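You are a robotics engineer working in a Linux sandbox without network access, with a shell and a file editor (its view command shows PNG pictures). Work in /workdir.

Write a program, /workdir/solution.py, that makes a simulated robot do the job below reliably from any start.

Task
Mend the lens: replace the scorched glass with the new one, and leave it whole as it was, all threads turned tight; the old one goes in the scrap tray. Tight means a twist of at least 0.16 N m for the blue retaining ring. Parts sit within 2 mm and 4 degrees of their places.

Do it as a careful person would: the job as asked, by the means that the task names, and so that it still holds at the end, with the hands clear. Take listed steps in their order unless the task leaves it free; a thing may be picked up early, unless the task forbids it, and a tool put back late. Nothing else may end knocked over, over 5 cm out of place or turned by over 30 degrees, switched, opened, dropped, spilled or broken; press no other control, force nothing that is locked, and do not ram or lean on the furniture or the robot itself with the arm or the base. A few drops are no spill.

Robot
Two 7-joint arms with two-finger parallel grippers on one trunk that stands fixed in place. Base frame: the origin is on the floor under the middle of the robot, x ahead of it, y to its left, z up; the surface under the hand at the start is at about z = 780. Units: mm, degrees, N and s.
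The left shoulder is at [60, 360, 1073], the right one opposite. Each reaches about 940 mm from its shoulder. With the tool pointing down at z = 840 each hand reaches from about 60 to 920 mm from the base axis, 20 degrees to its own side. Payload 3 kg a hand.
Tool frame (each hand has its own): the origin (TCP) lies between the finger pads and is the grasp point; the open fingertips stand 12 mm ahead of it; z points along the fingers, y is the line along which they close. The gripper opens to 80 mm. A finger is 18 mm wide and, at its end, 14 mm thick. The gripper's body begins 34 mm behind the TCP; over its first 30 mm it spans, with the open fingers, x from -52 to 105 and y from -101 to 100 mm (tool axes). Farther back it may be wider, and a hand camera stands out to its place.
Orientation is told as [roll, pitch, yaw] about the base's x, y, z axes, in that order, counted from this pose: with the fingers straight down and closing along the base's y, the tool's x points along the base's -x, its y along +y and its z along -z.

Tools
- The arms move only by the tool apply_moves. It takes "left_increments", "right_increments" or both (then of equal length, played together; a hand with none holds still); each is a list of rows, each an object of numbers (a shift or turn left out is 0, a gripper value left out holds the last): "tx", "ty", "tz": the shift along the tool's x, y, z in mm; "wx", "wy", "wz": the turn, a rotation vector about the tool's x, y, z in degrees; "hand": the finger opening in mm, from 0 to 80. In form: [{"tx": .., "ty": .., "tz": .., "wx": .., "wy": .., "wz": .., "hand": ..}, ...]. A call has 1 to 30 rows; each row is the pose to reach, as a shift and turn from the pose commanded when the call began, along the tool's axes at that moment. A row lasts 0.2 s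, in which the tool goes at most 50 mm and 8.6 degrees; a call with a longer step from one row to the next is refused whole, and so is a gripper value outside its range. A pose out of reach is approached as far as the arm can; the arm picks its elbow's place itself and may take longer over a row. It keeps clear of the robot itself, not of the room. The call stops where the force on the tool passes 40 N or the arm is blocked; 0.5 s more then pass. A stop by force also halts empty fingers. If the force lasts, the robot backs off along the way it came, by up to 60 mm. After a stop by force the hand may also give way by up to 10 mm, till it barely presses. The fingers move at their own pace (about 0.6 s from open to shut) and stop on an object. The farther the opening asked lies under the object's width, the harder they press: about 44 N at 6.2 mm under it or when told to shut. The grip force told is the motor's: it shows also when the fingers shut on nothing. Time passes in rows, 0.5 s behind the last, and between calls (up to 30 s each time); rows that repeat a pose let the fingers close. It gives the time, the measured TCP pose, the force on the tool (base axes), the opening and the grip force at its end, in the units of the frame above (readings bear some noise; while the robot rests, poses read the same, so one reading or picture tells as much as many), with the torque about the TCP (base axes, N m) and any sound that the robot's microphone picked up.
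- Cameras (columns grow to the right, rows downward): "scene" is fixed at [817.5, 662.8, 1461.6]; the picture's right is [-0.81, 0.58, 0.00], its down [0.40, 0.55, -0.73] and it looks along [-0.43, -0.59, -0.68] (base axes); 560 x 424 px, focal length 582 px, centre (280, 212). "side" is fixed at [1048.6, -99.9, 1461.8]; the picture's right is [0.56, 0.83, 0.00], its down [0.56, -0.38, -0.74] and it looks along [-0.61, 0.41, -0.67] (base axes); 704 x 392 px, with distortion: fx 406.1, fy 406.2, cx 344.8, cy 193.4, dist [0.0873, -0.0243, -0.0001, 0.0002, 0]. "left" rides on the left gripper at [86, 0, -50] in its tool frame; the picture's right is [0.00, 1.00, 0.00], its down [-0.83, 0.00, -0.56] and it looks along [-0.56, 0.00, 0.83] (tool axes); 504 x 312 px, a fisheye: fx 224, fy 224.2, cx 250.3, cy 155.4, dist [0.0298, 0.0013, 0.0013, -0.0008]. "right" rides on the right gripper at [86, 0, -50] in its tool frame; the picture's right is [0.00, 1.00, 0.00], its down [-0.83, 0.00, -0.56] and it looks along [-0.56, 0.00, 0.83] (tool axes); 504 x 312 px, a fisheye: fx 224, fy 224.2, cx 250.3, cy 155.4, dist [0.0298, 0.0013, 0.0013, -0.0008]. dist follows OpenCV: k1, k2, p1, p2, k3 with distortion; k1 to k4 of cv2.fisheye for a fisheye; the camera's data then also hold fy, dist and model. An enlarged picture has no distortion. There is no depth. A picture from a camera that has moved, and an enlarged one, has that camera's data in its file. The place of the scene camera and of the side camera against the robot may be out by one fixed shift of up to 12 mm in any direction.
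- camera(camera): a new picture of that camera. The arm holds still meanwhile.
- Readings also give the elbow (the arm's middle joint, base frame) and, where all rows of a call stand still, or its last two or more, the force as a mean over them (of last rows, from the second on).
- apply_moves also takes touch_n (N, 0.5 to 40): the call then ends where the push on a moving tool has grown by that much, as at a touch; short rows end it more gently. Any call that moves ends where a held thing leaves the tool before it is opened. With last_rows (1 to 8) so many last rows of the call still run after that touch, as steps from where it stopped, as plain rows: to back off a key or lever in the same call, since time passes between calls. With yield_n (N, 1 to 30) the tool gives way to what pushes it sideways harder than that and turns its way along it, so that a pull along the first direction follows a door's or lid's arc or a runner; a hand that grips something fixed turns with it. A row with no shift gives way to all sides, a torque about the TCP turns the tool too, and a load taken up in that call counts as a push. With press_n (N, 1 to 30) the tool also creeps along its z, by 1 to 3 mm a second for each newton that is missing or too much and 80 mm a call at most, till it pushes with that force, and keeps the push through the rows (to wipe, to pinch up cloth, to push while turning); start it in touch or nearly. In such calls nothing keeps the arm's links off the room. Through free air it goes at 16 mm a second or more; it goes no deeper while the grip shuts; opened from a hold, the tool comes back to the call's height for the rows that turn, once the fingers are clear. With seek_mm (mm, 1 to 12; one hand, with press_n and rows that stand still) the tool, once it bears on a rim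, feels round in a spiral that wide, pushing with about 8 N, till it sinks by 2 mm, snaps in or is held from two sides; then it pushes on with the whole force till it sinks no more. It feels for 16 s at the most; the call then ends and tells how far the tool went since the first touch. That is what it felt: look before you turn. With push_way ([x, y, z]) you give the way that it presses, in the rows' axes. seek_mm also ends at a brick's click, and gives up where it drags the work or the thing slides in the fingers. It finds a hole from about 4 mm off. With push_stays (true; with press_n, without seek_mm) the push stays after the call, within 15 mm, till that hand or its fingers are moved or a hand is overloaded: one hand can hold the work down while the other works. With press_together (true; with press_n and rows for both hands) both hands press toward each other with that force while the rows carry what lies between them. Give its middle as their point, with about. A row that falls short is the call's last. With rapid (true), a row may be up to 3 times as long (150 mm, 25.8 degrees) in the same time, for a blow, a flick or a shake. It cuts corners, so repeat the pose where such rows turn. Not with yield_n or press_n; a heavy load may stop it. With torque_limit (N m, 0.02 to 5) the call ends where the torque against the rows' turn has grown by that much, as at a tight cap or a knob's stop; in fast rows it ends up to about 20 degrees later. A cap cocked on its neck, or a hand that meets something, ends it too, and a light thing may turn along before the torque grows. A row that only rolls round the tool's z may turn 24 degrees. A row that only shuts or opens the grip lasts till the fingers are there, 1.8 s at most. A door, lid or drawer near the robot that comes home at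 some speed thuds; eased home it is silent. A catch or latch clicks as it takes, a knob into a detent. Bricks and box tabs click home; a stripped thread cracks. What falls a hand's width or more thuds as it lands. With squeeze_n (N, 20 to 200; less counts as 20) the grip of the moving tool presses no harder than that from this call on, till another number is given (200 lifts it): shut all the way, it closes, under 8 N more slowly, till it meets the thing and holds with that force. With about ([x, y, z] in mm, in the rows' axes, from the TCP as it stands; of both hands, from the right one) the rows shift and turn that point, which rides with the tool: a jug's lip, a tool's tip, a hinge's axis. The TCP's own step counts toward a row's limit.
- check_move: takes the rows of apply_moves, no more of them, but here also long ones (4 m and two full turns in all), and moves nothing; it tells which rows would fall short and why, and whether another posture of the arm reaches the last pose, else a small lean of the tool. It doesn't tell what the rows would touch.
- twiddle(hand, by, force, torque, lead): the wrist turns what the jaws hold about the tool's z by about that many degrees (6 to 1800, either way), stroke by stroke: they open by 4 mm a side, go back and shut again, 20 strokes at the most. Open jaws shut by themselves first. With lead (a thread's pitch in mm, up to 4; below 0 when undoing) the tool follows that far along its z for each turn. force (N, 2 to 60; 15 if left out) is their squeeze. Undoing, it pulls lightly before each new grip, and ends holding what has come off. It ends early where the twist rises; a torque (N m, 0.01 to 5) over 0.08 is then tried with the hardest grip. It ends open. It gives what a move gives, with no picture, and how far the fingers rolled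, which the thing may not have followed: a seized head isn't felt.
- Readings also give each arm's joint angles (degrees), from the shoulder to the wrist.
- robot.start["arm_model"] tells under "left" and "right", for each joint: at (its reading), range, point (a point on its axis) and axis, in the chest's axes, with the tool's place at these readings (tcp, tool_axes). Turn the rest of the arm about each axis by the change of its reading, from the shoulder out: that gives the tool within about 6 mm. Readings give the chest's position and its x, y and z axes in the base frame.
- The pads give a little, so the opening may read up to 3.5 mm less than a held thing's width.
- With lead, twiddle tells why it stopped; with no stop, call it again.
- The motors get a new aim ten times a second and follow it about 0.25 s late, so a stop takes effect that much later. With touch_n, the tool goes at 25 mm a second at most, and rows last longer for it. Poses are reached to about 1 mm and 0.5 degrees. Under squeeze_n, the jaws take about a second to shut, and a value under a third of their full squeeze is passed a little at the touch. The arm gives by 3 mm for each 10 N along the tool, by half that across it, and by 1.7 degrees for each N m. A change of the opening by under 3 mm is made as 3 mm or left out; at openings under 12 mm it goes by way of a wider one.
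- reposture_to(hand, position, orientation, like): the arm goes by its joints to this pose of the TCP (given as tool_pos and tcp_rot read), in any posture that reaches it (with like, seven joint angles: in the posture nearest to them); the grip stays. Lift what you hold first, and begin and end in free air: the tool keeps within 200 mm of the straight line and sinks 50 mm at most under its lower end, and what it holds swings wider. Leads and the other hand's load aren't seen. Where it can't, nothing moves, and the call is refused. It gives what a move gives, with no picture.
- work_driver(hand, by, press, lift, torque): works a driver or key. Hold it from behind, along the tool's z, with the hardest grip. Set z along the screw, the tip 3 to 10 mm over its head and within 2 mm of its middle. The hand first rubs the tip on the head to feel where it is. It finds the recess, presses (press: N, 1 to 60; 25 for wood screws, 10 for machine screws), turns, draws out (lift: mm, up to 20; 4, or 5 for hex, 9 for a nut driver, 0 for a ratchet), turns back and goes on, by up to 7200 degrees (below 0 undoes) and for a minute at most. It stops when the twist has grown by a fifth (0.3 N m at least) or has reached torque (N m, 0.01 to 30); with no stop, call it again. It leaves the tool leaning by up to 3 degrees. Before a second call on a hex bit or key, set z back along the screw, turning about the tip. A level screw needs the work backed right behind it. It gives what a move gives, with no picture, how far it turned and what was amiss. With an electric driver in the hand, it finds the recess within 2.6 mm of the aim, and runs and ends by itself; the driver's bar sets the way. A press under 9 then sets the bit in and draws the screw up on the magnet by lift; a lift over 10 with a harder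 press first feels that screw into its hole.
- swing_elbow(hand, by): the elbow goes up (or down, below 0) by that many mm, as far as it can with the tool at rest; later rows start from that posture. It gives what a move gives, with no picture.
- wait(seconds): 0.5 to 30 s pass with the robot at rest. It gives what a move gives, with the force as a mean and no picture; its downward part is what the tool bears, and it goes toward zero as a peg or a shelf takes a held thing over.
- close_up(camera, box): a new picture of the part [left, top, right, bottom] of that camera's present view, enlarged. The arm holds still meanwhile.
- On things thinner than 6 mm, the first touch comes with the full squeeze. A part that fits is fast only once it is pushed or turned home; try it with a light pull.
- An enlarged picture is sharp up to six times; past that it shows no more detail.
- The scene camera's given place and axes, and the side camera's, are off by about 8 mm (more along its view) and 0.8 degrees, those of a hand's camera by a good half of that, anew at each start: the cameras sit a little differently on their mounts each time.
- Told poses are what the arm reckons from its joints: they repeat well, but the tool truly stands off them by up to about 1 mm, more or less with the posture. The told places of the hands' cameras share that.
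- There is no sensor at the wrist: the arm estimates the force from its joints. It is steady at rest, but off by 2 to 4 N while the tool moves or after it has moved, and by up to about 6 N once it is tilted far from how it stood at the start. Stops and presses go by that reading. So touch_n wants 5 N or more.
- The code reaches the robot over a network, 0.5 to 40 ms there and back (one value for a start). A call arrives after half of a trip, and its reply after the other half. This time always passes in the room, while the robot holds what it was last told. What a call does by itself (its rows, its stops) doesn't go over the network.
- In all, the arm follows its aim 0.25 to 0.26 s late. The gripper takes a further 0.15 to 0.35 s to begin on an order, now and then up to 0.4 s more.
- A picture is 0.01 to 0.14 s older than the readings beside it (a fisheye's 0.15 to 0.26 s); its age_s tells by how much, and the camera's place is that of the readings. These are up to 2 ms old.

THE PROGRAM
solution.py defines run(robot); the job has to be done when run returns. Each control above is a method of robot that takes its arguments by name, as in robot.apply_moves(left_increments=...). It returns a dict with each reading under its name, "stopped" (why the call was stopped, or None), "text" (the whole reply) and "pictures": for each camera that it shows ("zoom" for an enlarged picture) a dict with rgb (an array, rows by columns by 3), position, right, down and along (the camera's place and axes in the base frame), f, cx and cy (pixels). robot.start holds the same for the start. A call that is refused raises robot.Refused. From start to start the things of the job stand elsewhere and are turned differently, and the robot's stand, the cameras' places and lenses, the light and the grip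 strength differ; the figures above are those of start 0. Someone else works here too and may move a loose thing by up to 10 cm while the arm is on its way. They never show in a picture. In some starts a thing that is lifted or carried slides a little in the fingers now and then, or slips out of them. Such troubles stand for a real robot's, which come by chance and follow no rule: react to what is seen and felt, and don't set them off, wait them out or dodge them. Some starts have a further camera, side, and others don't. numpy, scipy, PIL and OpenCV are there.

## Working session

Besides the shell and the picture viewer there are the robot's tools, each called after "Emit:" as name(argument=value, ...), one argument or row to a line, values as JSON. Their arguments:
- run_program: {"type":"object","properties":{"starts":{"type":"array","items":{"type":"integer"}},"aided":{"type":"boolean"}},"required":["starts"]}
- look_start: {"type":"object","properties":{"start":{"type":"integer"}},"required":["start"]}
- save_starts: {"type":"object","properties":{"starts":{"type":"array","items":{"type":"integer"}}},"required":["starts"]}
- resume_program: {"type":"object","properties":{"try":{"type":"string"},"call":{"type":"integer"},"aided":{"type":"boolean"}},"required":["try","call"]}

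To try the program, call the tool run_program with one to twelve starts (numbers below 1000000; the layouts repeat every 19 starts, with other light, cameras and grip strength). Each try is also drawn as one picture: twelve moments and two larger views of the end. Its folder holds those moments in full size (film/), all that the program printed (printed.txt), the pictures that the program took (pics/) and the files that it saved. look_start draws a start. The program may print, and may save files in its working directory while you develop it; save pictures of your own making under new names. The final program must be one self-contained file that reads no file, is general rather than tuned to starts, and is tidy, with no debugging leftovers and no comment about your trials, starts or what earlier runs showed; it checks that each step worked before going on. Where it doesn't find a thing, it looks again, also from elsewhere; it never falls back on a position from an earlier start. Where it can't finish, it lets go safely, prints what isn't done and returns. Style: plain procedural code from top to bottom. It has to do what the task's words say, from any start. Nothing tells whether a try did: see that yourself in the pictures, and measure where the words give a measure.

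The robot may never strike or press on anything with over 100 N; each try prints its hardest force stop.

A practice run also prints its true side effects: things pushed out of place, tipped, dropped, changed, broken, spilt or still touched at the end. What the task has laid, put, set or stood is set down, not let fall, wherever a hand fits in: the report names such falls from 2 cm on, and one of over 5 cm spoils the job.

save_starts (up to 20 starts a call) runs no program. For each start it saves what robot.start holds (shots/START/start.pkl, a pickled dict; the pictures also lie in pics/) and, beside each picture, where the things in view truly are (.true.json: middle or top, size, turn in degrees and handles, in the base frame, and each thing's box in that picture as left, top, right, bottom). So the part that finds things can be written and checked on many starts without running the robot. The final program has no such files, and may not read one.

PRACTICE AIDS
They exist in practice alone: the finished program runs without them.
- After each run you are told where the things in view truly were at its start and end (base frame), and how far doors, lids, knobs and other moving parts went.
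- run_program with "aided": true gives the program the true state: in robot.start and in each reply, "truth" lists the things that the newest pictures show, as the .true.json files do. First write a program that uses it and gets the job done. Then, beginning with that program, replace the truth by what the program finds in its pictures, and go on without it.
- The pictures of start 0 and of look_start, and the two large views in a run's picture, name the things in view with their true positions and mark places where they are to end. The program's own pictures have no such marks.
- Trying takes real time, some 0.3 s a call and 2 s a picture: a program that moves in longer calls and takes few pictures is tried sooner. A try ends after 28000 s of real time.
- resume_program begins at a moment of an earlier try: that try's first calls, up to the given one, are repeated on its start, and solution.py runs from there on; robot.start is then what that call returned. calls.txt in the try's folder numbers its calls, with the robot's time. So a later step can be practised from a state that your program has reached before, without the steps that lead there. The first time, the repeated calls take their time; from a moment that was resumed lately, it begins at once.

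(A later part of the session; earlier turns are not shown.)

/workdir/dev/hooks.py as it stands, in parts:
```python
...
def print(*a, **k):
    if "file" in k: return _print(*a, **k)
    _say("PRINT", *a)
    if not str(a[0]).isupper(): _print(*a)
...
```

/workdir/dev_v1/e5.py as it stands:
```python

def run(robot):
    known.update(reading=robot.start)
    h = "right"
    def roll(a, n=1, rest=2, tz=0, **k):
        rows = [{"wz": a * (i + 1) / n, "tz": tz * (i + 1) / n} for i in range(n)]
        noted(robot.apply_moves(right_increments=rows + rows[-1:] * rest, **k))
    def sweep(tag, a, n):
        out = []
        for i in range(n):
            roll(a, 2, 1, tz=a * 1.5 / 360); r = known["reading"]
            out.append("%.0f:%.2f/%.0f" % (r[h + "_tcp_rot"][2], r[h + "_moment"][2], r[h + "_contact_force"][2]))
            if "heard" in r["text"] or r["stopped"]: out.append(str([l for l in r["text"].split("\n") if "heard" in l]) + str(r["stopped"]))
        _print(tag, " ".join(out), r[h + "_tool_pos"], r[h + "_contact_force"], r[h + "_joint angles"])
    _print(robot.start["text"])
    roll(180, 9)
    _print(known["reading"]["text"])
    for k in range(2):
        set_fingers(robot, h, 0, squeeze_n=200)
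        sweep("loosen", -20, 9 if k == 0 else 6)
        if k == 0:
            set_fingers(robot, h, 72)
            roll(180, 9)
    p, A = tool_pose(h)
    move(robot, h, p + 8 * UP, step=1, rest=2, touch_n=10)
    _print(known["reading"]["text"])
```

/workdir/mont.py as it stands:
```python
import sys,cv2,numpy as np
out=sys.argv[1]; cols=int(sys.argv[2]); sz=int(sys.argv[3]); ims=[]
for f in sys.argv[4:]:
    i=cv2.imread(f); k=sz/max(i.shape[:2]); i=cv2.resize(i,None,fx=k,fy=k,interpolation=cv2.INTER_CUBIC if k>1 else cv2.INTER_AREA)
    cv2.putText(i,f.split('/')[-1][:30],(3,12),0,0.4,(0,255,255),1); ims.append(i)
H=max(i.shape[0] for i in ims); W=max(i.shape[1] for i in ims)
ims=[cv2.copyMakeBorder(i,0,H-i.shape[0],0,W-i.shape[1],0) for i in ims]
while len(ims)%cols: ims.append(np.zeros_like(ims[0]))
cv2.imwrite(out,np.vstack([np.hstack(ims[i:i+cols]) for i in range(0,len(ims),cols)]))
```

```bash
cd /workdir && ls runs && awk '/> unscrew/,/< unscrew/' runs/012_start7/log.txt | cut -c1-220; cat dev/e5.py; cat runs/013_start7/printed.txt | head -60
```

```text
002_start1
003_start1
004_start1
005_start1
006_start1
006_start15
006_start4
007_start0
008_start18
008_start2
008_start4
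008_start6
009_start18
010_start18
011_start2
012_start1
012_start3
012_start4
012_start5
012_start6
012_start7
012_start8
012_start9
013_start7
 54    > unscrew left
 55     . apply l  t73 [635.6, 221.0, 867.3] [-0.2, -0.2, 51.7] F [-0.7, -5.1, -1.8] Mz 0.08 gap 58.1 21.5  
 56     . apply l {'touch_n': 8} t74 [635.6, 221.0, 867.3] [-0.2, -0.1, 51.8] F [-1.2, -4.9, -1.8] Mz 0.11 gap 58.1 21.3 stopped in row 5 (left hand): touch 
 57     . apply l  t76 [635.8, 222.0, 867.2] [-0.2, -0.2, 51.8] F [-0.1, -1.8, -1.6] Mz 0.07 gap 74.0 0.1  
 58     . apply l  t80 [635.3, 222.0, 867.2] [-0.4, 0.2, -78.6] F [0.5, -0.3, -0.9] Mz 0.11 gap 74.0 0.0  
 59     . apply l  t82 [635.8, 222.1, 867.4] [-0.2, 0.2, -78.5] F [0.5, 0.1, -1.0] Mz 0.1 gap 57.7 20.7  
 60     . apply l  t87 [635.3, 220.5, 867.8] [0.0, 0.1, 51.5] F [-1.3, -4.5, -0.7] Mz -0.14 gap 57.7 20.6  
 61     . apply l {'touch_n': 8} t88 [635.3, 220.5, 867.8] [0.0, 0.1, 51.5] F [-1.5, -1.3, -0.6] Mz -0.07 gap 57.7 21.0 stopped in row 6 (left hand): touch 
 62     . apply l  t90 [635.5, 221.3, 867.9] [0.0, 0.1, 51.5] F [-1.1, -1.2, -0.6] Mz -0.05 gap 73.6 0.1  
 63     . apply l  t94 [635.4, 221.8, 867.8] [-0.1, 0.1, -78.7] F [0.2, -1.1, -1.1] Mz 0.13 gap 73.6 0.1  
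 64     . apply l  t96 [635.9, 222.1, 868.1] [0.0, 0.1, -78.6] F [2.5, 0.4, -1.2] Mz 0.1 gap 57.0 21.4  
 65     . apply l  t100 [635.6, 221.2, 868.7] [0.1, 0.0, 51.8] F [3.7, -3.0, -1.1] Mz 0.14 gap 57.0 21.3  
 66     . apply l {'touch_n': 8} t101 [635.6, 221.2, 868.7] [0.1, 0.0, 51.8] F [3.8, -3.2, -1.1] Mz 0.13 gap 57.0 21.1 stopped in row 6 (left hand): touch 
 67     . apply l  t103 [634.9, 221.8, 868.6] [0.1, 0.0, 51.3] F [0.7, -1.1, -0.9] Mz 0.15 gap 74.0 0.1  
 68     . apply l  t107 [634.9, 220.8, 869.0] [-0.2, -0.1, -78.6] F [-0.7, -0.8, -0.3] Mz 0.0 gap 74.0 0.1  
 69     . apply l  t109 [635.9, 221.4, 868.9] [0.0, -0.2, -78.6] F [3.8, -2.0, -0.7] Mz 0.0 gap 57.7 21.3  
 70     . apply l  t113 [636.0, 221.6, 869.4] [0.1, -0.2, 51.4] F [3.7, -0.2, -0.8] Mz 0.15 gap 57.7 20.8  
 71     . apply l {'touch_n': 8} t114 [636.0, 221.6, 869.4] [0.1, -0.2, 51.4] F [4.8, -0.8, -1.9] Mz 0.15 gap 57.7 21.5 stopped in row 5 (left hand): touch 
 72     . apply l  t116 [636.0, 221.5, 869.4] [0.1, -0.2, 51.4] F [-0.7, -0.4, -2.0] Mz 0.16 gap 73.6 0.0  
 73     . apply l  t120 [633.8, 221.6, 869.4] [-0.2, -0.2, -78.2] F [-0.8, -1.3, -0.2] Mz 0.06 gap 73.6 0.0  
 74     . apply l  t122 [635.5, 222.0, 869.8] [-0.1, -0.3, -78.1] F [7.1, -1.2, -0.6] Mz 0.09 gap 57.7 20.6  
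 75     . apply l  t126 [635.1, 221.5, 870.7] [0.0, -0.3, 51.4] F [4.8, -2.0, 0.4] Mz 0.03 gap 57.7 20.7  
 76     . apply l {'touch_n': 8} t128 [635.1, 221.5, 870.7] [0.0, -0.3, 51.4] F [3.5, -0.6, -0.7] Mz 0.01 gap 57.7 20.9 stopped in row 5 (left hand): touch 
 77     . apply l  t129 [633.7, 221.4, 870.6] [0.0, -0.3, 51.4] F [1.0, -2.3, -1.8] Mz 0.02 gap 73.6 0.1  
 78     . apply l  t134 [635.7, 221.3, 869.5] [-0.3, -0.2, -78.5] F [0.4, -0.8, -0.5] Mz 0.09 gap 73.6 0.0  
 79     . apply l  t136 [635.6, 221.2, 869.6] [-0.2, -0.2, -78.5] F [0.4, -0.8, -0.7] Mz 0.08 gap 57.7 20.8  
 80     . apply l  t140 [635.7, 222.2, 870.1] [-0.1, -0.2, 51.7] F [3.1, 0.2, -0.4] Mz 0.18 gap 57.7 20.6  
 81     . apply l {'touch_n': 8} t141 [635.7, 222.2, 870.1] [0.0, -0.2, 51.8] F [0.9, -1.1, -0.5] Mz 0.21 gap 57.7 20.8 stopped in row 6 (left hand): touch 
 82     . apply l  t143 [635.7, 222.1, 870.1] [0.0, -0.2, 51.3] F [-0.6, -1.7, -0.6] Mz 0.18 gap 73.6 0.0  
 83     . apply l  t147 [635.5, 221.8, 870.3] [-0.1, -0.1, -78.5] F [0.7, -1.8, -1.9] Mz 0.16 gap 73.6 0.0  
 84     . apply l  t149 [635.4, 221.7, 870.2] [-0.1, -0.1, -78.5] F [0.8, -1.8, -1.9] Mz 0.16 gap 57.0 21.7  
 85     . apply l  t153 [635.7, 221.9, 870.7] [0.1, -0.1, 51.6] F [4.2, 1.4, -0.3] Mz -0.06 gap 57.0 21.1  
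 86     . apply l {'touch_n': 8} t155 [635.7, 221.9, 870.7] [0.1, -0.1, 51.8] F [1.8, -0.2, -0.2] Mz -0.01 gap 57.0 21.1 stopped in row 5 (left hand): touch 
 87     . apply l  t156 [634.8, 221.1, 870.6] [0.1, -0.1, 51.8] F [0.8, -0.1, -0.3] Mz -0.02 gap 74.0 0.1  
 88     . apply l  t160 [636.1, 221.8, 870.9] [0.0, -0.3, -78.8] F [0.0, 0.2, 0.2] Mz 0.12 gap 74.0 0.1  
 89     . apply l  t163 [635.6, 221.3, 871.1] [0.0, -0.2, -78.9] F [-2.4, -1.6, 0.1] Mz 0.13 gap 57.4 20.5  
 90     . apply l  t167 [635.7, 221.9, 871.4] [0.1, -0.2, 51.9] F [1.4, -0.3, -0.2] Mz 0.03 gap 57.4 21.0  
 91     . apply l {'touch_n': 8} t169 [635.7, 221.9, 871.4] [0.1, -0.2, 51.8] F [0.6, -0.6, -0.3] Mz 0.02 gap 57.4 20.7 stopped in row 5 (left hand): touch 
 92     . apply l  t170 [638.0, 217.3, 871.8] [0.0, -0.3, 51.6] F [7.3, -10.0, -3.9] Mz 0.14 gap 71.4 0.0  
 93     . apply l  t174 [628.7, 222.4, 871.3] [-0.1, 0.1, -78.8] F [-13.6, -7.7, 0.0] Mz 0.17 gap 70.7 0.0  
 94     . apply l  t176 [634.1, 224.2, 871.0] [0.0, 0.1, -78.5] F [1.7, -6.0, -1.4] Mz 0.13 gap 56.6 20.4  
 95     . apply l  t180 [633.8, 225.0, 871.5] [0.2, 0.0, 51.9] F [-3.6, 4.9, 1.3] Mz 0.07 gap 57.0 20.7  
 96     . apply l {'touch_n': 8} t182 [633.8, 225.0, 871.5] [0.1, 0.0, 51.9] F [-2.8, 2.3, 1.1] Mz 0.13 gap 57.0 21.3 stopped in row 6 (left hand): touch 
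 97     . apply l  t188 [633.8, 225.0, 871.5] [0.1, 0.0, 52.1] F [-0.6, -0.7, 0.7] Mz 0.12 gap 57.0 0.0  
 98     . apply l  t193 [631.9, 218.9, 871.6] [-0.3, 0.0, -79.3] F [-13.8, -1.6, 3.3] Mz 0.14 gap 70.7 0.0  
 99     . apply l  t195 [635.8, 219.9, 870.9] [0.0, -0.3, -79.1] F [0.5, -0.5, 0.2] Mz 0.18 gap 57.4 20.7  
100     . apply l  t199 [636.2, 220.7, 871.6] [0.1, 0.0, 51.6] F [1.7, -3.6, -1.4] Mz 0.08 gap 57.4 21.1  
101     . apply l {'touch_n': 8} t200 [636.2, 220.7, 871.6] [0.1, 0.0, 51.7] F [-1.3, -1.7, -1.5] Mz 0.09 gap 57.4 21.0 stopped in row 5 (left hand): touch 
102     . apply l  t202 [638.2, 216.3, 871.6] [0.1, 0.1, 51.4] F [7.3, -12.0, -4.3] Mz 0.1 gap 71.0 0.0  
103     . apply l  t206 [629.9, 228.0, 871.4] [-0.3, 0.4, -78.5] F [-10.9, 0.8, 0.4] Mz 0.19 gap 71.8 0.0  
104     . apply l  t208 [633.9, 229.2, 871.1] [-0.1, 0.2, -78.4] F [-0.7, 3.6, -0.4] Mz 0.09 gap 57.0 20.9  
105     . apply l  t212 [633.6, 224.3, 871.5] [0.1, -0.1, 51.7] F [-1.1, 9.5, -2.6] Mz 0.12 gap 57.0 20.7  
106     . apply l {'touch_n': 8} t214 [633.5, 221.2, 871.5] [0.1, 0.0, 51.6] F [-0.3, 0.3, -0.9] Mz 0.07 gap 57.0 21.0 stopped in row 6 (left hand): touch 
107     . apply l  t220 [633.6, 221.2, 871.5] [0.1, 0.0, 51.6] F [-1.7, 1.4, -0.5] Mz 0.08 gap 57.0 0.0  
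108     . apply l  t224 [632.4, 219.3, 871.4] [0.0, 0.2, -78.9] F [-13.6, -1.3, 0.1] Mz 0.0 gap 70.7 0.1  
109     . apply l  t226 [636.3, 220.9, 871.2] [0.0, 0.2, -78.9] F [-1.8, -0.7, -0.9] Mz 0.11 gap 57.0 20.6  
110     . apply l  t230 [636.5, 221.9, 871.6] [0.1, 0.0, 51.8] F [5.7, -0.8, -2.5] Mz 0.14 gap 57.0 20.4  
111     . apply l {'touch_n': 8} t231 [634.0, 220.6, 871.6] [0.1, 0.0, 51.7] F [-1.6, -2.2, -1.4] Mz 0.18 gap 57.0 20.9 stopped in row 6 (left hand): touch 
112     . apply l  t237 [634.1, 220.5, 871.6] [0.1, 0.0, 51.8] F [-2.6, -0.5, -3.2] Mz 0.15 gap 57.0 0.1  
113     . apply l  t242 [632.3, 221.1, 871.4] [0.0, -0.3, -78.5] F [-12.9, -1.6, -2.6] Mz 0.16 gap 71.0 0.0  
114     . apply l  t244 [636.5, 223.0, 871.1] [-0.1, -0.7, -78.6] F [1.8, 2.0, -1.3] Mz 0.22 gap 57.4 20.8  
115     . apply l  t248 [634.8, 222.8, 871.6] [-0.1, -0.3, 51.5] F [0.7, 3.5, -5.4] Mz 0.13 gap 57.4 21.6  
116     . apply l {'touch_n': 8} t250 [633.2, 221.7, 871.6] [0.0, -0.3, 51.6] F [-5.1, -0.2, -0.2] Mz 0.11 gap 57.4 20.9 stopped in row 6 (left hand): touch 
117     . apply l  t252 [634.7, 219.6, 871.5] [0.0, -0.3, 51.5] F [5.6, -6.0, -3.5] Mz 0.19 gap 72.9 0.0  
118     . apply l  t256 [632.7, 224.4, 872.5] [-0.5, 0.1, -78.4] F [-10.9, 2.5, -1.2] Mz 0.13 gap 71.8 0.1  
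119     . apply l  t258 [634.8, 224.7, 871.2] [-0.3, 0.0, -78.5] F [-4.0, 3.6, 0.6] Mz 0.12 gap 57.4 21.1  
120     . apply l  t262 [633.9, 223.3, 872.0] [0.2, 0.0, 51.2] F [-5.4, 4.2, -4.8] Mz 0.15 gap 57.4 21.3  
121     . apply l {'touch_n': 8} t264 [634.9, 221.3, 871.8] [-0.1, -0.2, 51.3] F [-4.4, -0.9, -0.2] Mz 0.15 gap 57.4 21.0 stopped in row 5 (left hand): touch 
122     . apply l  t265 [637.4, 219.3, 871.6] [-0.1, -0.3, 51.3] F [2.9, -5.3, -3.6] Mz 0.16 gap 73.3 0.0  
123     . apply l  t269 [632.8, 226.2, 871.3] [-0.3, -0.3, -78.3] F [-5.6, 3.1, -7.6] Mz 0.21 gap 73.3 0.1  
124     . apply l  t271 [635.4, 225.7, 871.3] [-0.6, -0.4, -78.2] F [2.9, 2.6, -2.5] Mz 0.22 gap 57.4 20.6  
125     . apply l  t276 [632.2, 222.6, 872.5] [0.1, -0.3, 51.3] F [-6.3, 5.7, -5.7] Mz 0.04 gap 57.4 20.9  
126     . apply l {'touch_n': 8} t277 [631.8, 221.7, 871.8] [-0.3, -0.4, 51.2] F [-3.5, 0.1, -1.2] Mz 0.02 gap 57.4 21.0 stopped in row 5 (left hand): touch 
127     . apply l  t280 [633.3, 220.1, 871.7] [-0.2, -0.5, 51.2] F [4.3, -4.6, -2.5] Mz 0.02 gap 72.9 0.0  
128     . apply l  t284 [632.2, 225.7, 871.4] [-0.5, 0.2, -78.4] F [-5.0, 5.1, -8.2] Mz 0.18 gap 73.6 0.1  
129     . apply l  t286 [634.7, 224.8, 871.1] [-0.4, 0.0, -78.2] F [4.6, 2.1, -5.4] Mz 0.24 gap 57.4 20.9  
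130     . apply l  t290 [632.1, 222.0, 872.1] [0.1, -0.3, 51.2] F [-4.4, 3.8, -8.5] Mz 0.07 gap 57.4 20.9  
131     . apply l {'touch_n': 8} t291 [633.9, 220.1, 871.8] [-0.2, -0.5, 51.1] F [-1.9, 0.7, -1.6] Mz 0.06 gap 57.4 21.1 stopped in row 4 (left hand): touch 
132     . apply l  t293 [634.3, 218.0, 871.7] [-0.3, -0.5, 51.0] F [3.3, -3.3, -5.1] Mz 0.14 gap 73.3 0.1  
133     . apply l  t297 [633.4, 227.1, 871.8] [-0.4, 0.3, -78.2] F [-5.1, 6.7, -8.7] Mz 0.25 gap 74.0 0.0  
134     . apply l  t299 [634.8, 225.0, 871.5] [-0.7, -0.2, -78.2] F [2.7, 2.3, -4.7] Mz 0.17 gap 57.4 21.5  
135     . apply l  t304 [632.7, 221.5, 872.6] [0.1, -0.6, 51.5] F [-1.5, 2.9, -10.5] Mz 0.05 gap 57.4 20.8  
136     . apply l {'touch_n': 8} t305 [634.5, 220.5, 871.6] [-0.2, -0.8, 51.5] F [-0.3, 1.2, -2.7] Mz 0.02 gap 57.4 20.6 stopped in row 5 (left hand): touch 
137     . apply l  t307 [636.4, 218.7, 871.9] [-0.5, -0.9, 51.4] F [3.1, -4.2, -6.6] Mz 0.01 gap 73.3 0.0  
138     . apply l  t311 [633.5, 222.9, 872.2] [-0.9, -0.1, -78.2] F [2.8, -0.8, -18.8] Mz 0.11 gap 75.5 2.0  
139     . apply l  t313 [633.7, 222.0, 872.3] [-0.9, 0.0, -78.7] F [2.2, -0.3, -10.5] Mz 0.04 gap 57.4 20.6  
140     . apply l  t317 [634.7, 221.0, 873.4] [-0.2, -0.5, 51.5] F [0.5, 0.3, -19.5] Mz 0.1 gap 57.4 21.1  
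141     . apply l {'touch_n': 8} t320 [634.8, 221.3, 880.7] [-0.2, -0.5, 51.4] F [-0.2, -0.7, -25.3] Mz 0.2 gap 57.4 20.8 stopped in row 8 (left hand): touch 
142     . apply l  t321 [634.6, 221.2, 873.3] [-0.6, -0.5, 51.5] F [-0.9, -0.4, -23.5] Mz 0.17 gap 74.4 0.3  
143     . apply l  t325 [638.3, 221.2, 881.8] [-0.2, -0.1, -78.6] F [2.5, -1.3, -0.3] Mz 0.11 gap 75.5 0.0  
144     . apply l  t327 [639.5, 222.0, 888.9] [0.2, -0.1, -78.6] F [7.4, -1.2, 3.7] Mz 0.14 gap 55.5 20.9  
145     . apply l  t331 [639.5, 228.3, 889.3] [-0.2, -0.6, 52.0] F [9.3, 14.8, 24.3] Mz 0.09 gap 55.5 20.3  
146     . apply l {'touch_n': 8} t333 [639.3, 227.4, 890.3] [-0.4, -0.9, 52.2] F [-1.7, 0.3, 1.0] Mz 0.09 gap 55.5 20.9 stopped in row 6 (left hand): touch 
147     . apply l  t335 [639.1, 227.4, 889.1] [-0.4, -0.9, 52.2] F [-0.5, -1.1, -1.2] Mz 0.16 gap 74.4 0.1  
148     . apply l  t339 [635.7, 222.0, 877.7] [0.0, 0.2, -78.7] F [0.1, -0.4, -1.3] Mz 0.1 gap 74.4 0.1  
149     . apply l  t340 [637.3, 222.5, 879.2] [0.3, -0.2, -78.6] F [4.9, 0.9, -1.2] Mz 0.06 gap 57.4 20.8  
150     . apply l  t344 [635.2, 222.2, 878.9] [0.0, 0.1, 51.5] F [4.2, 1.3, 4.3] Mz 0.04 gap 57.4 20.9  
151     . apply l {'touch_n': 8} t347 [634.0, 220.8, 882.4] [0.5, 0.0, 51.5] F [-0.2, -0.8, 0.2] Mz 0.03 gap 57.4 21.2  
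151    < unscrew left True 

def run(robot):
    known.update(reading=robot.start)
    h = "left"
    def snap(tag):
        r = known["reading"]
        _print(tag, r[h + "_tool_pos"], r[h + "_tcp_rot"], "F", r[h + "_contact_force"], r[h + "_moment"], r[h + "_finger_gap"], r[h+"_gripper_force"], r["stopped"] or "")
        p = robot.close_up(camera=h, box=[160, 90, 340, 270])["pictures"]["zoom"]
        cv2.imwrite("h_%s.png" % tag, p["rgb"][..., ::-1])
        s = robot.camera(camera="scene")["pictures"]["scene"]
        u, v = project(s, np.array([636, 222, 865.]))
        p = robot.close_up(camera="scene", box=[int(u - 45), int(v - 45), int(u + 45), int(v + 45)])["pictures"]["zoom"]
        cv2.imwrite("s_%s.png" % tag, p["rgb"][..., ::-1])
    snap("a")
    play(robot, h, [{"hand": 74.}] * 3)
    _print(known["reading"]["text"])
    snap("b")
    play(robot, h, [{"hand": 80.}] * 3)
    snap("c")
a [636.0, 222.1, 871.6] [0.1, -0.2, 51.8] F [0.6, -0.6, -0.3] [0.02, 0.23, 0.02] 57.4 21.0 stopped in row 5 (left hand): the force on the tool changed by as much as was asked; the commanded pose now lies on the row's line, as far along as the tool got
time: 170.3
left_tool_pos: [637.8, 217.0, 872.0]
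left_tcp_rot: [0.0, -0.3, 51.6]
left_contact_force: [7.3, -10.0, -2.7]
left_mean force: [5.99, -7.95, -2.38]
left_moment: [-0.04, 0.17, 0.05]
left_finger_gap: 71.4
left_gripper_force: 0.1
left_joint angles: [8.7, 24.0, 5.3, 117.7, -3.9, 38.3, 68.2]
left_elbow: [260.0, 321.9, 1328.2]
right_tool_pos: [401.9, -400.3, 1100.4]
right_tcp_rot: [-0.2, -0.3, 0.2]
right_contact_force: [-0.2, -0.7, 0.4]
right_mean force: [0.2, -0.54, 0.2]
right_moment: [0.03, -0.06, -0.01]
right_finger_gap: 79.9
right_gripper_force: 0.1
right_joint angles: [19.0, -41.7, -22.0, 149.7, -15.6, 70.3, 7.2]
right_elbow: [-75.2, -439.1, 1359.9]
left joints allow a turn about the tool's z of: [310.0, -90.0]
chest position: [0.3, -0.1, 1072.9]
chest axes: [[1.0, 0.0, -0.0002], [0.0, 1.0, 0.0002], [0.0002, -0.0002, 1.0]]
b [637.8, 217.0, 872.0] [0.0, -0.3, 51.6] F [7.3, -10.0, -2.7] [-0.04, 0.17, 0.05] 71.4 0.1 
c [641.2, 214.8, 871.2] [0.5, -0.1, 51.6] F [6.5, -3.5, -3.0] [-0.03, 0.19, 0.13] 78.4 0.0 
```

```bash
cd /workdir && awk '/> unscrew/,/< unscrew/' runs/012_start3/log.txt | cut -c1-200; awk '/> screw_on/,/< screw_on/' runs/012_start3/log.txt | cut -c1-200
```

```text
 54    > unscrew left
 55     . apply l  t73 [771.0, 82.6, 868.1] [0.2, 0.1, 43.6] F [2.2, 2.3, -0.8] Mz 0.08 gap 56.9 33.0  
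 56     . apply l {'touch_n': 8} t75 [771.0, 82.6, 868.1] [0.2, 0.1, 43.6] F [5.2, 0.3, -0.8] Mz 0.08 gap 56.9 33.1 stopped in row 7 (left hand): touch 
 57     . apply l  t77 [770.6, 81.1, 868.2] [0.2, 0.1, 43.6] F [2.0, 0.9, -0.6] Mz 0.08 gap 73.9 0.1  
 58     . apply l  t81 [771.0, 81.6, 868.3] [0.0, 0.0, -86.2] F [0.3, 1.4, -0.1] Mz 0.02 gap 73.9 0.1  
 59     . apply l  t82 [770.6, 81.5, 868.6] [0.2, 0.1, -86.2] F [0.2, 1.3, 0.1] Mz 0.04 gap 57.5 33.3  
 60     . apply l  t86 [770.8, 82.3, 869.1] [0.3, 0.1, 43.5] F [-2.1, -0.6, 1.0] Mz -0.12 gap 57.5 33.1  
 61     . apply l {'touch_n': 8} t88 [770.8, 82.3, 869.1] [0.3, 0.1, 43.4] F [1.2, -1.3, -1.2] Mz -0.16 gap 57.5 33.4 stopped in row 6 (left hand): touch 
 62     . apply l  t89 [770.8, 82.5, 869.2] [-0.2, 0.2, 43.4] F [1.3, -0.5, -1.4] Mz -0.15 gap 74.5 0.1  
 63     . apply l  t94 [771.3, 82.2, 869.2] [0.1, 0.2, -86.2] F [1.3, -0.1, 0.2] Mz -0.13 gap 74.5 0.1  
 64     . apply l  t95 [770.4, 81.8, 869.3] [-0.1, 0.2, -86.3] F [-1.9, -0.2, 1.3] Mz -0.08 gap 58.0 32.7  
 65     . apply l  t99 [770.5, 82.0, 869.6] [0.1, 0.1, 43.5] F [-7.2, 1.6, 0.2] Mz 0.05 gap 58.0 32.6  
 66     . apply l {'touch_n': 8} t101 [770.6, 82.0, 869.6] [0.1, 0.1, 43.5] F [-6.4, 2.2, 0.1] Mz 0.07 gap 58.0 33.3 stopped in row 8 (left hand): touch 
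 67     . apply l  t103 [770.5, 82.0, 869.6] [0.1, 0.1, 43.5] F [1.2, -0.2, -0.8] Mz 0.06 gap 74.0 0.0  
 68     . apply l  t108 [772.6, 82.1, 868.8] [0.4, 0.2, -86.3] F [1.3, 0.3, 0.2] Mz -0.1 gap 74.0 0.0  
 69     . apply l  t110 [770.8, 81.2, 868.8] [0.0, 0.0, -86.1] F [-3.1, -0.7, 0.1] Mz 0.02 gap 57.9 33.7  
 70     . apply l  t114 [771.1, 82.4, 869.3] [0.1, 0.0, 43.9] F [-0.9, -1.1, -3.0] Mz 0.02 gap 57.9 33.2  
 71     . apply l {'touch_n': 8} t116 [771.1, 82.3, 869.3] [0.2, 0.0, 43.9] F [-1.0, 0.3, -0.8] Mz 0.0 gap 57.9 32.9 stopped in row 8 (left hand): touch 
 72     . apply l  t118 [771.1, 82.3, 869.3] [0.1, 0.0, 43.9] F [3.3, 0.2, -0.7] Mz 0.02 gap 73.9 0.0  
 73     . apply l  t122 [773.4, 83.1, 870.3] [0.3, -0.1, -86.5] F [2.0, -1.1, -0.6] Mz 0.09 gap 73.9 0.1  
 74     . apply l  t124 [770.9, 82.3, 870.2] [0.0, 0.0, -86.6] F [-5.1, 1.2, 1.3] Mz 0.02 gap 57.4 32.9  
 75     . apply l  t128 [770.7, 81.4, 870.5] [0.1, -0.2, 43.7] F [-7.7, 0.5, 0.3] Mz 0.07 gap 57.4 32.9  
 76     . apply l {'touch_n': 8} t130 [770.7, 81.4, 870.5] [0.1, -0.1, 43.8] F [-0.7, -1.0, -1.3] Mz 0.07 gap 57.4 33.7 stopped in row 7 (left hand): touch 
 77     . apply l  t131 [773.5, 82.2, 870.1] [-0.2, -0.2, 43.8] F [1.6, 0.1, -1.2] Mz -0.05 gap 74.4 0.0  
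 78     . apply l  t135 [770.7, 82.6, 870.9] [0.0, -0.3, -86.5] F [1.8, 1.5, -0.4] Mz 0.08 gap 74.4 0.0  
 79     . apply l  t137 [771.0, 82.7, 871.1] [0.1, -0.3, -86.5] F [1.7, 1.4, -0.4] Mz 0.06 gap 57.9 32.9  
 80     . apply l  t141 [770.6, 81.1, 871.4] [0.2, -0.2, 43.9] F [-1.5, 0.8, 1.3] Mz 0.04 gap 57.9 32.4  
 81     . apply l {'touch_n': 8} t143 [770.5, 81.1, 871.4] [0.2, -0.2, 43.7] F [2.2, 0.3, -0.7] Mz 0.09 gap 57.9 33.0 stopped in row 6 (left hand): touch 
 82     . apply l  t144 [770.8, 82.6, 871.5] [0.2, -0.2, 43.7] F [2.4, 1.2, -0.8] Mz 0.12 gap 73.9 0.0  
 83     . apply l  t149 [770.9, 81.7, 870.5] [0.0, 0.2, -86.5] F [2.2, -0.2, -0.5] Mz 0.0 gap 73.9 0.0  
 84     . apply l  t151 [770.9, 81.6, 870.6] [0.0, 0.2, -86.5] F [2.0, 0.0, -0.4] Mz 0.0 gap 57.3 32.6  
 85     . apply l  t155 [771.0, 81.9, 871.0] [0.1, 0.1, 44.0] F [-0.5, -1.4, 0.3] Mz 0.0 gap 57.3 33.3  
 86     . apply l {'touch_n': 8} t156 [771.0, 81.9, 871.0] [0.2, 0.1, 43.9] F [0.4, -0.5, 0.3] Mz -0.04 gap 57.3 33.3 stopped in row 6 (left hand): touch 
 87     . apply l  t158 [772.1, 82.5, 871.1] [-0.3, 0.3, 44.0] F [1.0, 0.5, 0.2] Mz -0.07 gap 74.2 0.0  
 88     . apply l  t162 [771.0, 81.5, 872.5] [-0.1, 0.3, -86.4] F [2.5, 0.0, -0.8] Mz 0.16 gap 74.2 0.1  
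 89     . apply l  t164 [771.1, 81.4, 872.5] [-0.1, 0.3, -86.4] F [2.7, 0.1, -0.8] Mz 0.16 gap 57.5 32.9  
 90     . apply l  t168 [771.3, 82.2, 872.8] [0.0, 0.2, 43.5] F [1.8, 1.3, 2.1] Mz -0.03 gap 57.5 32.7  
 91     . apply l {'touch_n': 8} t170 [771.3, 82.2, 872.8] [0.0, 0.2, 43.3] F [1.4, 1.6, -0.7] Mz -0.03 gap 57.5 32.6 stopped in row 7 (left hand): touch 
 92     . apply l  t172 [771.3, 82.2, 872.8] [0.0, 0.2, 43.3] F [1.9, 1.6, -0.7] Mz -0.07 gap 73.5 0.0  
 93     . apply l  t176 [771.1, 81.8, 872.6] [0.2, 0.2, -86.0] F [0.7, -0.8, -0.2] Mz -0.07 gap 73.5 0.0  
 94     . apply l  t178 [771.0, 81.8, 872.6] [0.2, 0.2, -86.0] F [0.7, -0.8, -0.2] Mz -0.08 gap 58.0 33.4  
 95     . apply l  t182 [770.6, 82.1, 872.7] [-0.2, -0.1, 43.5] F [2.3, -0.4, 0.5] Mz 0.02 gap 58.0 32.9  
 96     . apply l {'touch_n': 8} t184 [771.5, 82.3, 880.3] [-0.2, -0.1, 43.5] F [0.7, 0.3, -0.6] Mz -0.06 gap 58.0 32.7  
 96    < unscrew left True 
243    > screw_on left
244     . apply l {'torque_limit': 0.32} t409 [771.1, 80.6, 868.7] [-0.1, -0.5, -86.8] F [-6.3, 4.0, 0.7] Mz 0.15 gap 58.0 33.1  
245     . apply l  t411 [771.1, 80.7, 868.7] [0.0, -0.5, -86.8] F [1.9, 0.4, 0.1] Mz 0.13 gap 74.0 0.0  
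246     . apply l  t415 [773.3, 79.7, 868.5] [0.4, -0.1, 43.7] F [2.3, -1.0, -0.6] Mz 0.01 gap 74.0 0.1  
247     . apply l  t416 [771.4, 82.3, 868.4] [0.8, -0.1, 43.5] F [-4.4, 5.3, 1.4] Mz 0.08 gap 57.8 32.5  
248     . apply l {'torque_limit': 0.32} t422 [771.6, 81.2, 868.4] [0.3, 0.0, -86.1] F [-9.7, 9.2, 5.2] Mz -0.04 gap 57.8 32.5  
249     . apply l  t424 [771.7, 80.8, 867.9] [0.5, -0.1, -86.2] F [1.9, 0.6, 0.7] Mz -0.07 gap 73.7 0.0  
250     . apply l  t428 [774.2, 77.2, 868.5] [0.0, 0.1, 43.3] F [1.3, 0.4, -1.5] Mz 0.07 gap 73.7 0.0  
251     . apply l  t430 [772.1, 80.9, 868.9] [0.3, 0.1, 43.3] F [-9.8, 10.8, 1.9] Mz 0.14 gap 56.9 32.7  
252     . apply l {'torque_limit': 0.32} t436 [775.5, 84.1, 868.6] [0.0, -0.1, -86.0] F [-0.4, 15.1, 3.1] Mz 0.01 gap 56.9 32.6  
253     . apply l  t438 [775.5, 84.2, 868.7] [0.0, -0.1, -86.0] F [1.4, 1.5, 0.5] Mz -0.02 gap 73.9 0.0  
254     . apply l  t442 [770.3, 71.4, 867.7] [-0.2, -0.1, 43.1] F [1.6, 0.9, -1.4] Mz 0.0 gap 73.9 0.1  
255     . apply l  t444 [768.9, 74.3, 867.6] [0.0, -0.1, 43.2] F [-5.3, 5.7, -0.6] Mz 0.11 gap 56.6 33.2  
256     . apply l {'torque_limit': 0.32} t451 [776.7, 81.0, 867.2] [0.0, -0.3, -86.2] F [13.3, 3.5, 1.4] Mz 0.03 gap 56.6 33.1  
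257     . apply l  t453 [776.6, 80.9, 867.5] [0.0, -0.3, -86.2] F [1.4, 0.5, 2.1] Mz -0.11 gap 73.6 0.0  
258     . apply l  t457 [769.2, 73.0, 868.7] [-0.2, -0.2, 42.9] F [5.8, -8.3, -1.3] Mz 0.09 gap 74.9 4.2  
259     . apply l  t459 [769.7, 73.0, 869.2] [0.0, -0.3, 43.2] F [2.8, -8.3, -0.3] Mz -0.01 gap 56.9 32.8  
260     . apply l {'torque_limit': 0.32} t465 [772.2, 79.5, 868.8] [-0.1, -0.4, -86.3] F [8.5, -10.4, -0.5] Mz 0.0 gap 56.9 32.7  
261     . apply l  t467 [772.2, 79.3, 868.8] [-0.1, -0.4, -86.3] F [2.1, -0.5, -0.6] Mz -0.02 gap 73.9 0.1  
262     . apply l  t471 [771.5, 84.4, 867.8] [0.3, -0.2, 43.5] F [0.9, 0.4, -1.4] Mz -0.03 gap 73.9 0.0  
263     . apply l  t473 [772.7, 81.4, 868.9] [0.1, -0.2, 43.5] F [7.6, -5.5, -1.1] Mz 0.08 gap 56.9 33.2  
264     . apply l {'torque_limit': 0.32} t479 [765.1, 74.9, 868.8] [-0.1, -0.2, -86.7] F [-14.6, -8.9, 4.9] Mz 0.09 gap 56.9 32.7  
265     . apply l  t481 [765.8, 75.2, 868.8] [-0.1, -0.2, -86.6] F [1.4, -0.5, -1.0] Mz -0.05 gap 73.9 0.1  
266     . apply l  t485 [776.9, 87.7, 866.6] [0.0, 0.2, 43.2] F [3.1, -0.6, -1.1] Mz 0.15 gap 73.9 0.0  
267     . apply l  t487 [776.6, 90.9, 866.2] [0.4, -0.3, 43.1] F [-2.5, 6.1, 1.0] Mz -0.06 gap 55.0 32.8  
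268     . apply l {'torque_limit': 0.32} t492 [771.6, 75.2, 866.3] [0.1, -0.1, -28.3] F [1.1, -1.5, 0.4] Mz -0.1 gap 54.9 32.9 stopped in row 16 (left hand): the torque grew by the amount asked; the c
269     . apply l  t493 [771.4, 74.4, 866.0] [0.1, -0.1, -31.4] F [-2.8, -1.7, 0.8] Mz -0.08 gap 54.9 32.0  
270     . apply l  t494 [771.7, 75.7, 866.1] [0.1, -0.1, -31.4] F [0.4, -1.2, 0.5] Mz -0.2 gap 73.9 0.1  
270     < twist_of left 0.12 0.0s
271     . apply l  t496 [771.7, 75.7, 866.1] [0.1, -0.1, -31.4] F [0.4, -1.1, 0.5] Mz -0.2 gap 73.9 0.1  
272     . apply l  t498 [771.0, 82.3, 868.1] [0.3, -0.2, 43.6] F [-2.8, 5.5, -0.7] Mz 0.02 gap 75.1 4.0  
273     . apply l  t500 [771.1, 83.1, 868.4] [0.2, 0.0, 43.7] F [-6.9, 8.4, 0.8] Mz 0.12 gap 56.8 33.0  
274     . apply l {'torque_limit': 0.32} t506 [768.0, 72.6, 867.8] [0.1, -0.3, -86.3] F [-12.5, -0.2, 3.2] Mz 0.16 gap 56.6 32.6  
275     . apply l  t508 [767.8, 72.6, 867.7] [0.2, -0.3, -86.2] F [1.9, 0.7, 0.4] Mz 0.04 gap 73.7 0.0  
276     . apply l  t512 [776.7, 83.9, 869.5] [0.4, 0.2, 43.1] F [2.1, 0.2, -1.0] Mz -0.01 gap 73.7 0.1  
277     . apply l  t514 [776.4, 87.3, 868.4] [0.1, 0.1, 43.1] F [-4.4, 7.8, -1.0] Mz -0.11 gap 57.0 32.4  
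278     . apply l {'torque_limit': 0.32} t520 [769.8, 73.8, 868.1] [0.0, -0.1, -86.4] F [-6.2, -2.7, -0.1] Mz 0.14 gap 56.9 33.2  
279     . apply l  t522 [769.7, 73.7, 868.1] [0.0, -0.1, -86.4] F [2.8, 0.1, 0.0] Mz 0.05 gap 73.9 0.1  
280     . apply l  t526 [775.3, 82.8, 869.4] [0.1, -0.1, 43.5] F [1.8, -0.3, -0.9] Mz 0.06 gap 73.9 0.1  
281     . apply l  t528 [774.2, 87.4, 869.0] [0.2, -0.2, 43.7] F [-4.2, 8.1, 1.7] Mz -0.09 gap 57.3 32.6  
282     . apply l {'torque_limit': 0.32} t534 [770.3, 76.7, 868.9] [-0.1, -0.2, -86.5] F [-6.8, 6.7, 2.7] Mz 0.08 gap 57.3 32.5  
283     . apply l  t536 [770.2, 76.7, 868.8] [0.0, -0.3, -86.6] F [3.1, 0.7, -1.0] Mz 0.0 gap 74.2 0.0  
284     . apply l  t540 [774.4, 78.6, 868.3] [0.0, -0.1, 43.3] F [1.1, 0.3, 0.0] Mz 0.09 gap 74.2 0.0  
285     . apply l  t542 [773.8, 83.1, 868.2] [0.2, -0.1, 43.6] F [-6.9, 9.2, 2.9] Mz -0.02 gap 56.9 33.1  
286     . apply l {'torque_limit': 0.32} t546 [774.5, 80.0, 868.0] [0.0, -0.2, -28.7] F [3.5, -1.5, -0.2] Mz -0.22 gap 56.9 32.7 stopped in row 16 (left hand): the torque grew by the amount asked; the
287     . apply l  t547 [774.3, 80.0, 868.0] [0.0, -0.1, -29.9] F [1.5, -0.7, 0.4] Mz 0.71 gap 56.9 33.0  
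288     . apply l  t549 [774.3, 80.0, 868.0] [0.0, -0.1, -31.4] F [1.5, -0.2, 0.1] Mz -0.05 gap 73.9 0.0  
288     < twist_of left 0.76 0.0s
288    < screw_on left True 
```

```bash
cd /workdir && awk '/> unscrew/,/< unscrew/' runs/012_start8/log.txt | cut -c1-150 | tail -32; for s in 1 4 5 6 9; do echo == $s; awk '/> unscrew/,/< unscrew/' runs/012_start$s/log.txt | grep -E 'gap 7' | awk '{print $8, $(NF-1)}' | tr '\n' ' '; echo; done; python3 - <<'E'
import json,glob
for s in (2,7,8,1,3,4,5,6,9):
    f=sorted(glob.glob(f'/workdir/shots/{s}/**/*scene.true.json',recursive=True))[0]
    d=json.load(open(f))
    print(s,[(t.get('name'),t.get('turn')) for t in (d if isinstance(d,list) else d.get('things',[]))])
E
```

```text
 91     . apply l {'touch_n': 8} t177 [778.0, 148.2, 869.9] [0.0, 0.1, 48.1] F [1.5, 1.3, 1.2] Mz -0.02 gap 57.6 28.0 stopped in row 7 (left hand): to
 92     . apply l  t178 [779.0, 147.0, 871.0] [0.5, -0.1, 48.1] F [0.9, 1.5, 0.3] Mz -0.07 gap 73.6 0.1  
 93     . apply l  t182 [778.4, 145.8, 873.1] [-0.2, -0.1, -81.5] F [1.8, 0.9, 0.6] Mz 0.07 gap 73.6 0.0  
 94     . apply l  t184 [781.0, 147.0, 873.3] [-0.3, -0.1, -81.6] F [10.3, 2.2, 0.6] Mz 0.01 gap 57.6 28.2  
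 95     . apply l  t189 [779.3, 144.2, 873.7] [-0.6, -0.3, 48.4] F [14.3, -2.0, 0.9] Mz -0.04 gap 57.6 28.0  
 96     . apply l {'touch_n': 8} t190 [776.7, 145.1, 873.7] [0.0, 0.0, 48.5] F [4.9, 1.1, 0.1] Mz -0.12 gap 57.6 28.3 stopped in row 6 (left hand): to
 97     . apply l  t192 [775.4, 144.5, 873.9] [0.0, 0.0, 48.4] F [1.3, 1.1, 0.8] Mz -0.14 gap 73.6 0.0  
 98     . apply l  t196 [778.6, 144.8, 873.9] [0.1, 0.1, -81.6] F [0.6, 1.0, 0.8] Mz 0.03 gap 73.6 0.1  
 99     . apply l  t198 [778.4, 144.7, 873.8] [0.1, 0.1, -81.6] F [0.5, 1.2, 0.9] Mz 0.05 gap 57.6 28.1  
100     . apply l  t202 [779.1, 147.9, 874.2] [0.0, -0.2, 48.6] F [0.9, 5.7, 3.8] Mz 0.03 gap 57.6 28.0  
101     . apply l {'touch_n': 8} t204 [779.1, 147.9, 874.2] [0.0, -0.1, 48.7] F [1.4, 1.2, 1.5] Mz 0.09 gap 57.6 27.8 stopped in row 6 (left hand): to
102     . apply l  t206 [779.1, 147.9, 874.2] [0.0, -0.1, 48.7] F [0.8, 0.9, 1.4] Mz 0.05 gap 73.6 0.1  
103     . apply l  t210 [778.1, 144.6, 874.3] [0.1, 0.1, -81.7] F [1.2, 1.5, 1.0] Mz 0.05 gap 73.6 0.0  
104     . apply l  t212 [778.1, 144.6, 874.3] [0.1, 0.1, -81.7] F [1.5, 1.7, 0.7] Mz -0.02 gap 57.9 27.9  
105     . apply l  t216 [779.5, 148.2, 874.7] [0.1, 0.0, 48.6] F [2.6, 3.4, 0.1] Mz 0.03 gap 57.3 27.2  
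106     . apply l {'touch_n': 8} t218 [779.4, 148.3, 874.7] [0.1, 0.0, 48.8] F [0.9, 3.0, 0.1] Mz 0.02 gap 57.3 27.2 stopped in row 8 (left hand): tou
107     . apply l  t219 [779.0, 145.9, 874.3] [0.1, 0.0, 48.3] F [0.5, 0.6, 1.0] Mz 0.0 gap 74.2 0.1  
108     . apply l  t223 [778.7, 144.3, 874.9] [0.2, 0.1, -81.8] F [1.3, 0.3, 0.8] Mz -0.11 gap 74.2 0.1  
109     . apply l  t225 [778.2, 144.4, 874.8] [0.0, 0.1, -81.9] F [-2.1, -0.5, 1.5] Mz -0.18 gap 57.0 27.8  
110     . apply l  t229 [779.3, 148.2, 875.2] [0.0, -0.1, 49.0] F [-0.2, 6.3, 1.2] Mz -0.28 gap 57.0 27.8  
111     . apply l {'touch_n': 8} t231 [779.3, 148.2, 875.2] [0.0, -0.2, 49.3] F [1.2, 3.2, 1.0] Mz -0.17 gap 57.0 27.8 stopped in row 8 (left hand): t
112     . apply l  t233 [778.9, 146.0, 874.1] [0.0, 0.0, 48.7] F [1.8, 1.2, 0.1] Mz 0.08 gap 73.9 0.1  
113     . apply l  t237 [779.3, 144.9, 876.0] [0.1, -0.2, -82.0] F [2.1, 1.3, 0.6] Mz -0.01 gap 73.9 0.1  
114     . apply l  t238 [778.0, 145.5, 875.4] [0.1, -0.2, -82.0] F [-1.1, 3.1, 1.8] Mz -0.01 gap 57.6 28.0  
115     . apply l  t243 [778.4, 147.3, 875.9] [0.0, 0.0, 48.6] F [-1.9, 5.8, 0.9] Mz -0.07 gap 57.6 27.9  
116     . apply l {'touch_n': 8} t245 [778.3, 147.3, 875.9] [0.0, 0.0, 48.9] F [-0.5, 4.4, 0.3] Mz -0.15 gap 57.6 27.9 stopped in row 7 (left hand): t
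117     . apply l  t247 [778.3, 147.4, 875.9] [0.0, 0.0, 48.8] F [0.5, 0.3, 0.1] Mz -0.11 gap 73.6 0.0  
118     . apply l  t251 [779.2, 142.8, 874.9] [0.0, 0.2, -81.7] F [0.7, 1.5, 0.8] Mz 0.06 gap 73.6 0.0  
119     . apply l  t252 [778.5, 142.9, 874.8] [-0.1, 0.0, -81.7] F [-2.9, 2.6, 0.8] Mz 0.0 gap 57.6 28.1  
120     . apply l  t256 [779.8, 148.3, 876.1] [-0.1, -0.3, 48.6] F [2.3, 7.9, 0.7] Mz 0.04 gap 57.6 28.1  
121     . apply l {'touch_n': 8} t259 [778.0, 142.1, 884.2] [-0.2, -0.1, 48.3] F [1.0, 2.9, -0.3] Mz -0.07 gap 57.6 28.1  
121    < unscrew left True 
== 1
867.9] 74.4 868.4] 74.4 868.7] 73.9 868.6] 73.9 869.2] 73.9 869.2] 73.9 869.0] 73.7 869.8] 73.7 869.5] 73.9 870.7] 73.9 871.1] 73.7 870.5] 73.7 870.9] 73.9 871.3] 73.9 871.8] 73.9 871.9] 73.9 
== 4
868.7] 73.6 868.9] 73.6 869.8] 74.4 869.8] 74.4 870.3] 74.0 870.6] 74.0 871.2] 74.4 870.9] 74.4 871.4] 74.4 871.7] 74.4 872.5] 74.0 872.2] 74.0 872.8] 74.4 872.3] 74.4 873.2] 73.6 873.0] 73.6 
== 5
866.9] 74.0 866.9] 74.0 867.7] 73.6 867.8] 73.6 868.2] 74.0 868.7] 74.0 868.9] 74.4 869.2] 74.4 869.5] 73.6 869.7] 73.6 870.1] 74.0 870.4] 74.0 870.4] 73.6 870.2] 73.6 870.4] 74.0 871.3] 74.0 
== 6
866.1] 74.2 866.9] 74.2 867.1] 74.5 867.4] 74.5 867.7] 73.8 867.9] 73.8 868.9] 73.8 868.0] 73.8 868.4] 74.5 868.2] 74.5 868.9] 74.2 869.6] 74.2 869.7] 73.8 870.1] 73.8 870.6] 74.2 870.3] 74.2 
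== 9
867.7] 73.6 868.4] 73.6 868.4] 73.8 868.9] 73.8 869.1] 73.8 869.3] 73.8 869.8] 73.5 869.8] 73.5 870.2] 73.6 870.2] 73.6 870.5] 74.0 870.3] 74.0 870.8] 73.8 871.9] 73.8 871.6] 74.5 872.0] 74.5 
2 [('lens barrel', None), ('new glass', None), ('brass pressure ring', None), ('blue retaining ring', None), ('scorched glass', None), ('lens scrap', None), ('white optics pad', None), ('scrap tray', None), ('blue reset button', None)]
7 [('lens barrel', None), ('new glass', None), ('brass pressure ring', None), ('blue retaining ring', None), ('scorched glass', None), ('lens scrap', None), ('scrap tray', None), ('white optics pad', None), ('white lot card', None), ('blue reset button', None), ('grade dial', None), ('enamel mug', None), ('keyboard drawer', None), ('extractor switch', None)]
8 [('lens barrel', None), ('new glass', None), ('brass pressure ring', None), ('blue retaining ring', None), ('scorched glass', None), ('lens scrap', None), ('white optics pad', None), ('scrap tray', None)]
1 [('lens barrel', None), ('new glass', None), ('brass pressure ring', None), ('blue retaining ring', None), ('scorched glass', None), ('lens scrap', None), ('white optics pad', None), ('scrap tray', None), ('blue reset button', None), ('grade dial', None), ('extractor switch', None), ('keyboard drawer', None)]
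3 [('lens barrel', None), ('new glass', None), ('brass pressure ring', None), ('blue retaining ring', None), ('scorched glass', None), ('lens scrap', None), ('scrap tray', None), ('white optics pad', None)]
4 [('lens barrel', None), ('new glass', None), ('brass pressure ring', None), ('blue retaining ring', None), ('scorched glass', None), ('lens scrap', None), ('white optics pad', None), ('scrap tray', None), ('blue reset button', None), ('keyboard drawer', None)]
5 [('lens barrel', None), ('new glass', None), ('brass pressure ring', None), ('blue retaining ring', None), ('scorched glass', None), ('lens scrap', None), ('white optics pad', None), ('blue reset button', None), ('scrap tray', None), ('grade dial', None), ('extractor switch', None), ('ink pad', None), ('rubber stamp', None)]
6 [('lens barrel', None), ('new glass', None), ('brass pressure ring', None), ('blue retaining ring', None), ('scorched glass', None), ('lens scrap', None), ('white optics pad', None), ('scrap tray', None), ('blue reset button', None), ('grade dial', None), ('keyboard drawer', None)]
9 [('lens barrel', None), ('new glass', None), ('brass pressure ring', None), ('blue retaining ring', None), ('scorched glass', None), ('lens scrap', None), ('scrap tray', None), ('white optics pad', None)]
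```

```bash
cd /workdir && ls runs/013_start7 && python3 mont.py /tmp/m.png 3 520 runs/013_start7/h_a.png runs/013_start7/h_b.png runs/013_start7/h_c.png runs/013_start7/s_a.png runs/013_start7/s_b.png runs/013_start7/s_c.png
```

```text
calls.txt
film
film.png
h_a.png
h_b.png
h_c.png
log.txt
pics
printed.txt
s_a.png
s_b.png
s_c.png
solution.py
```

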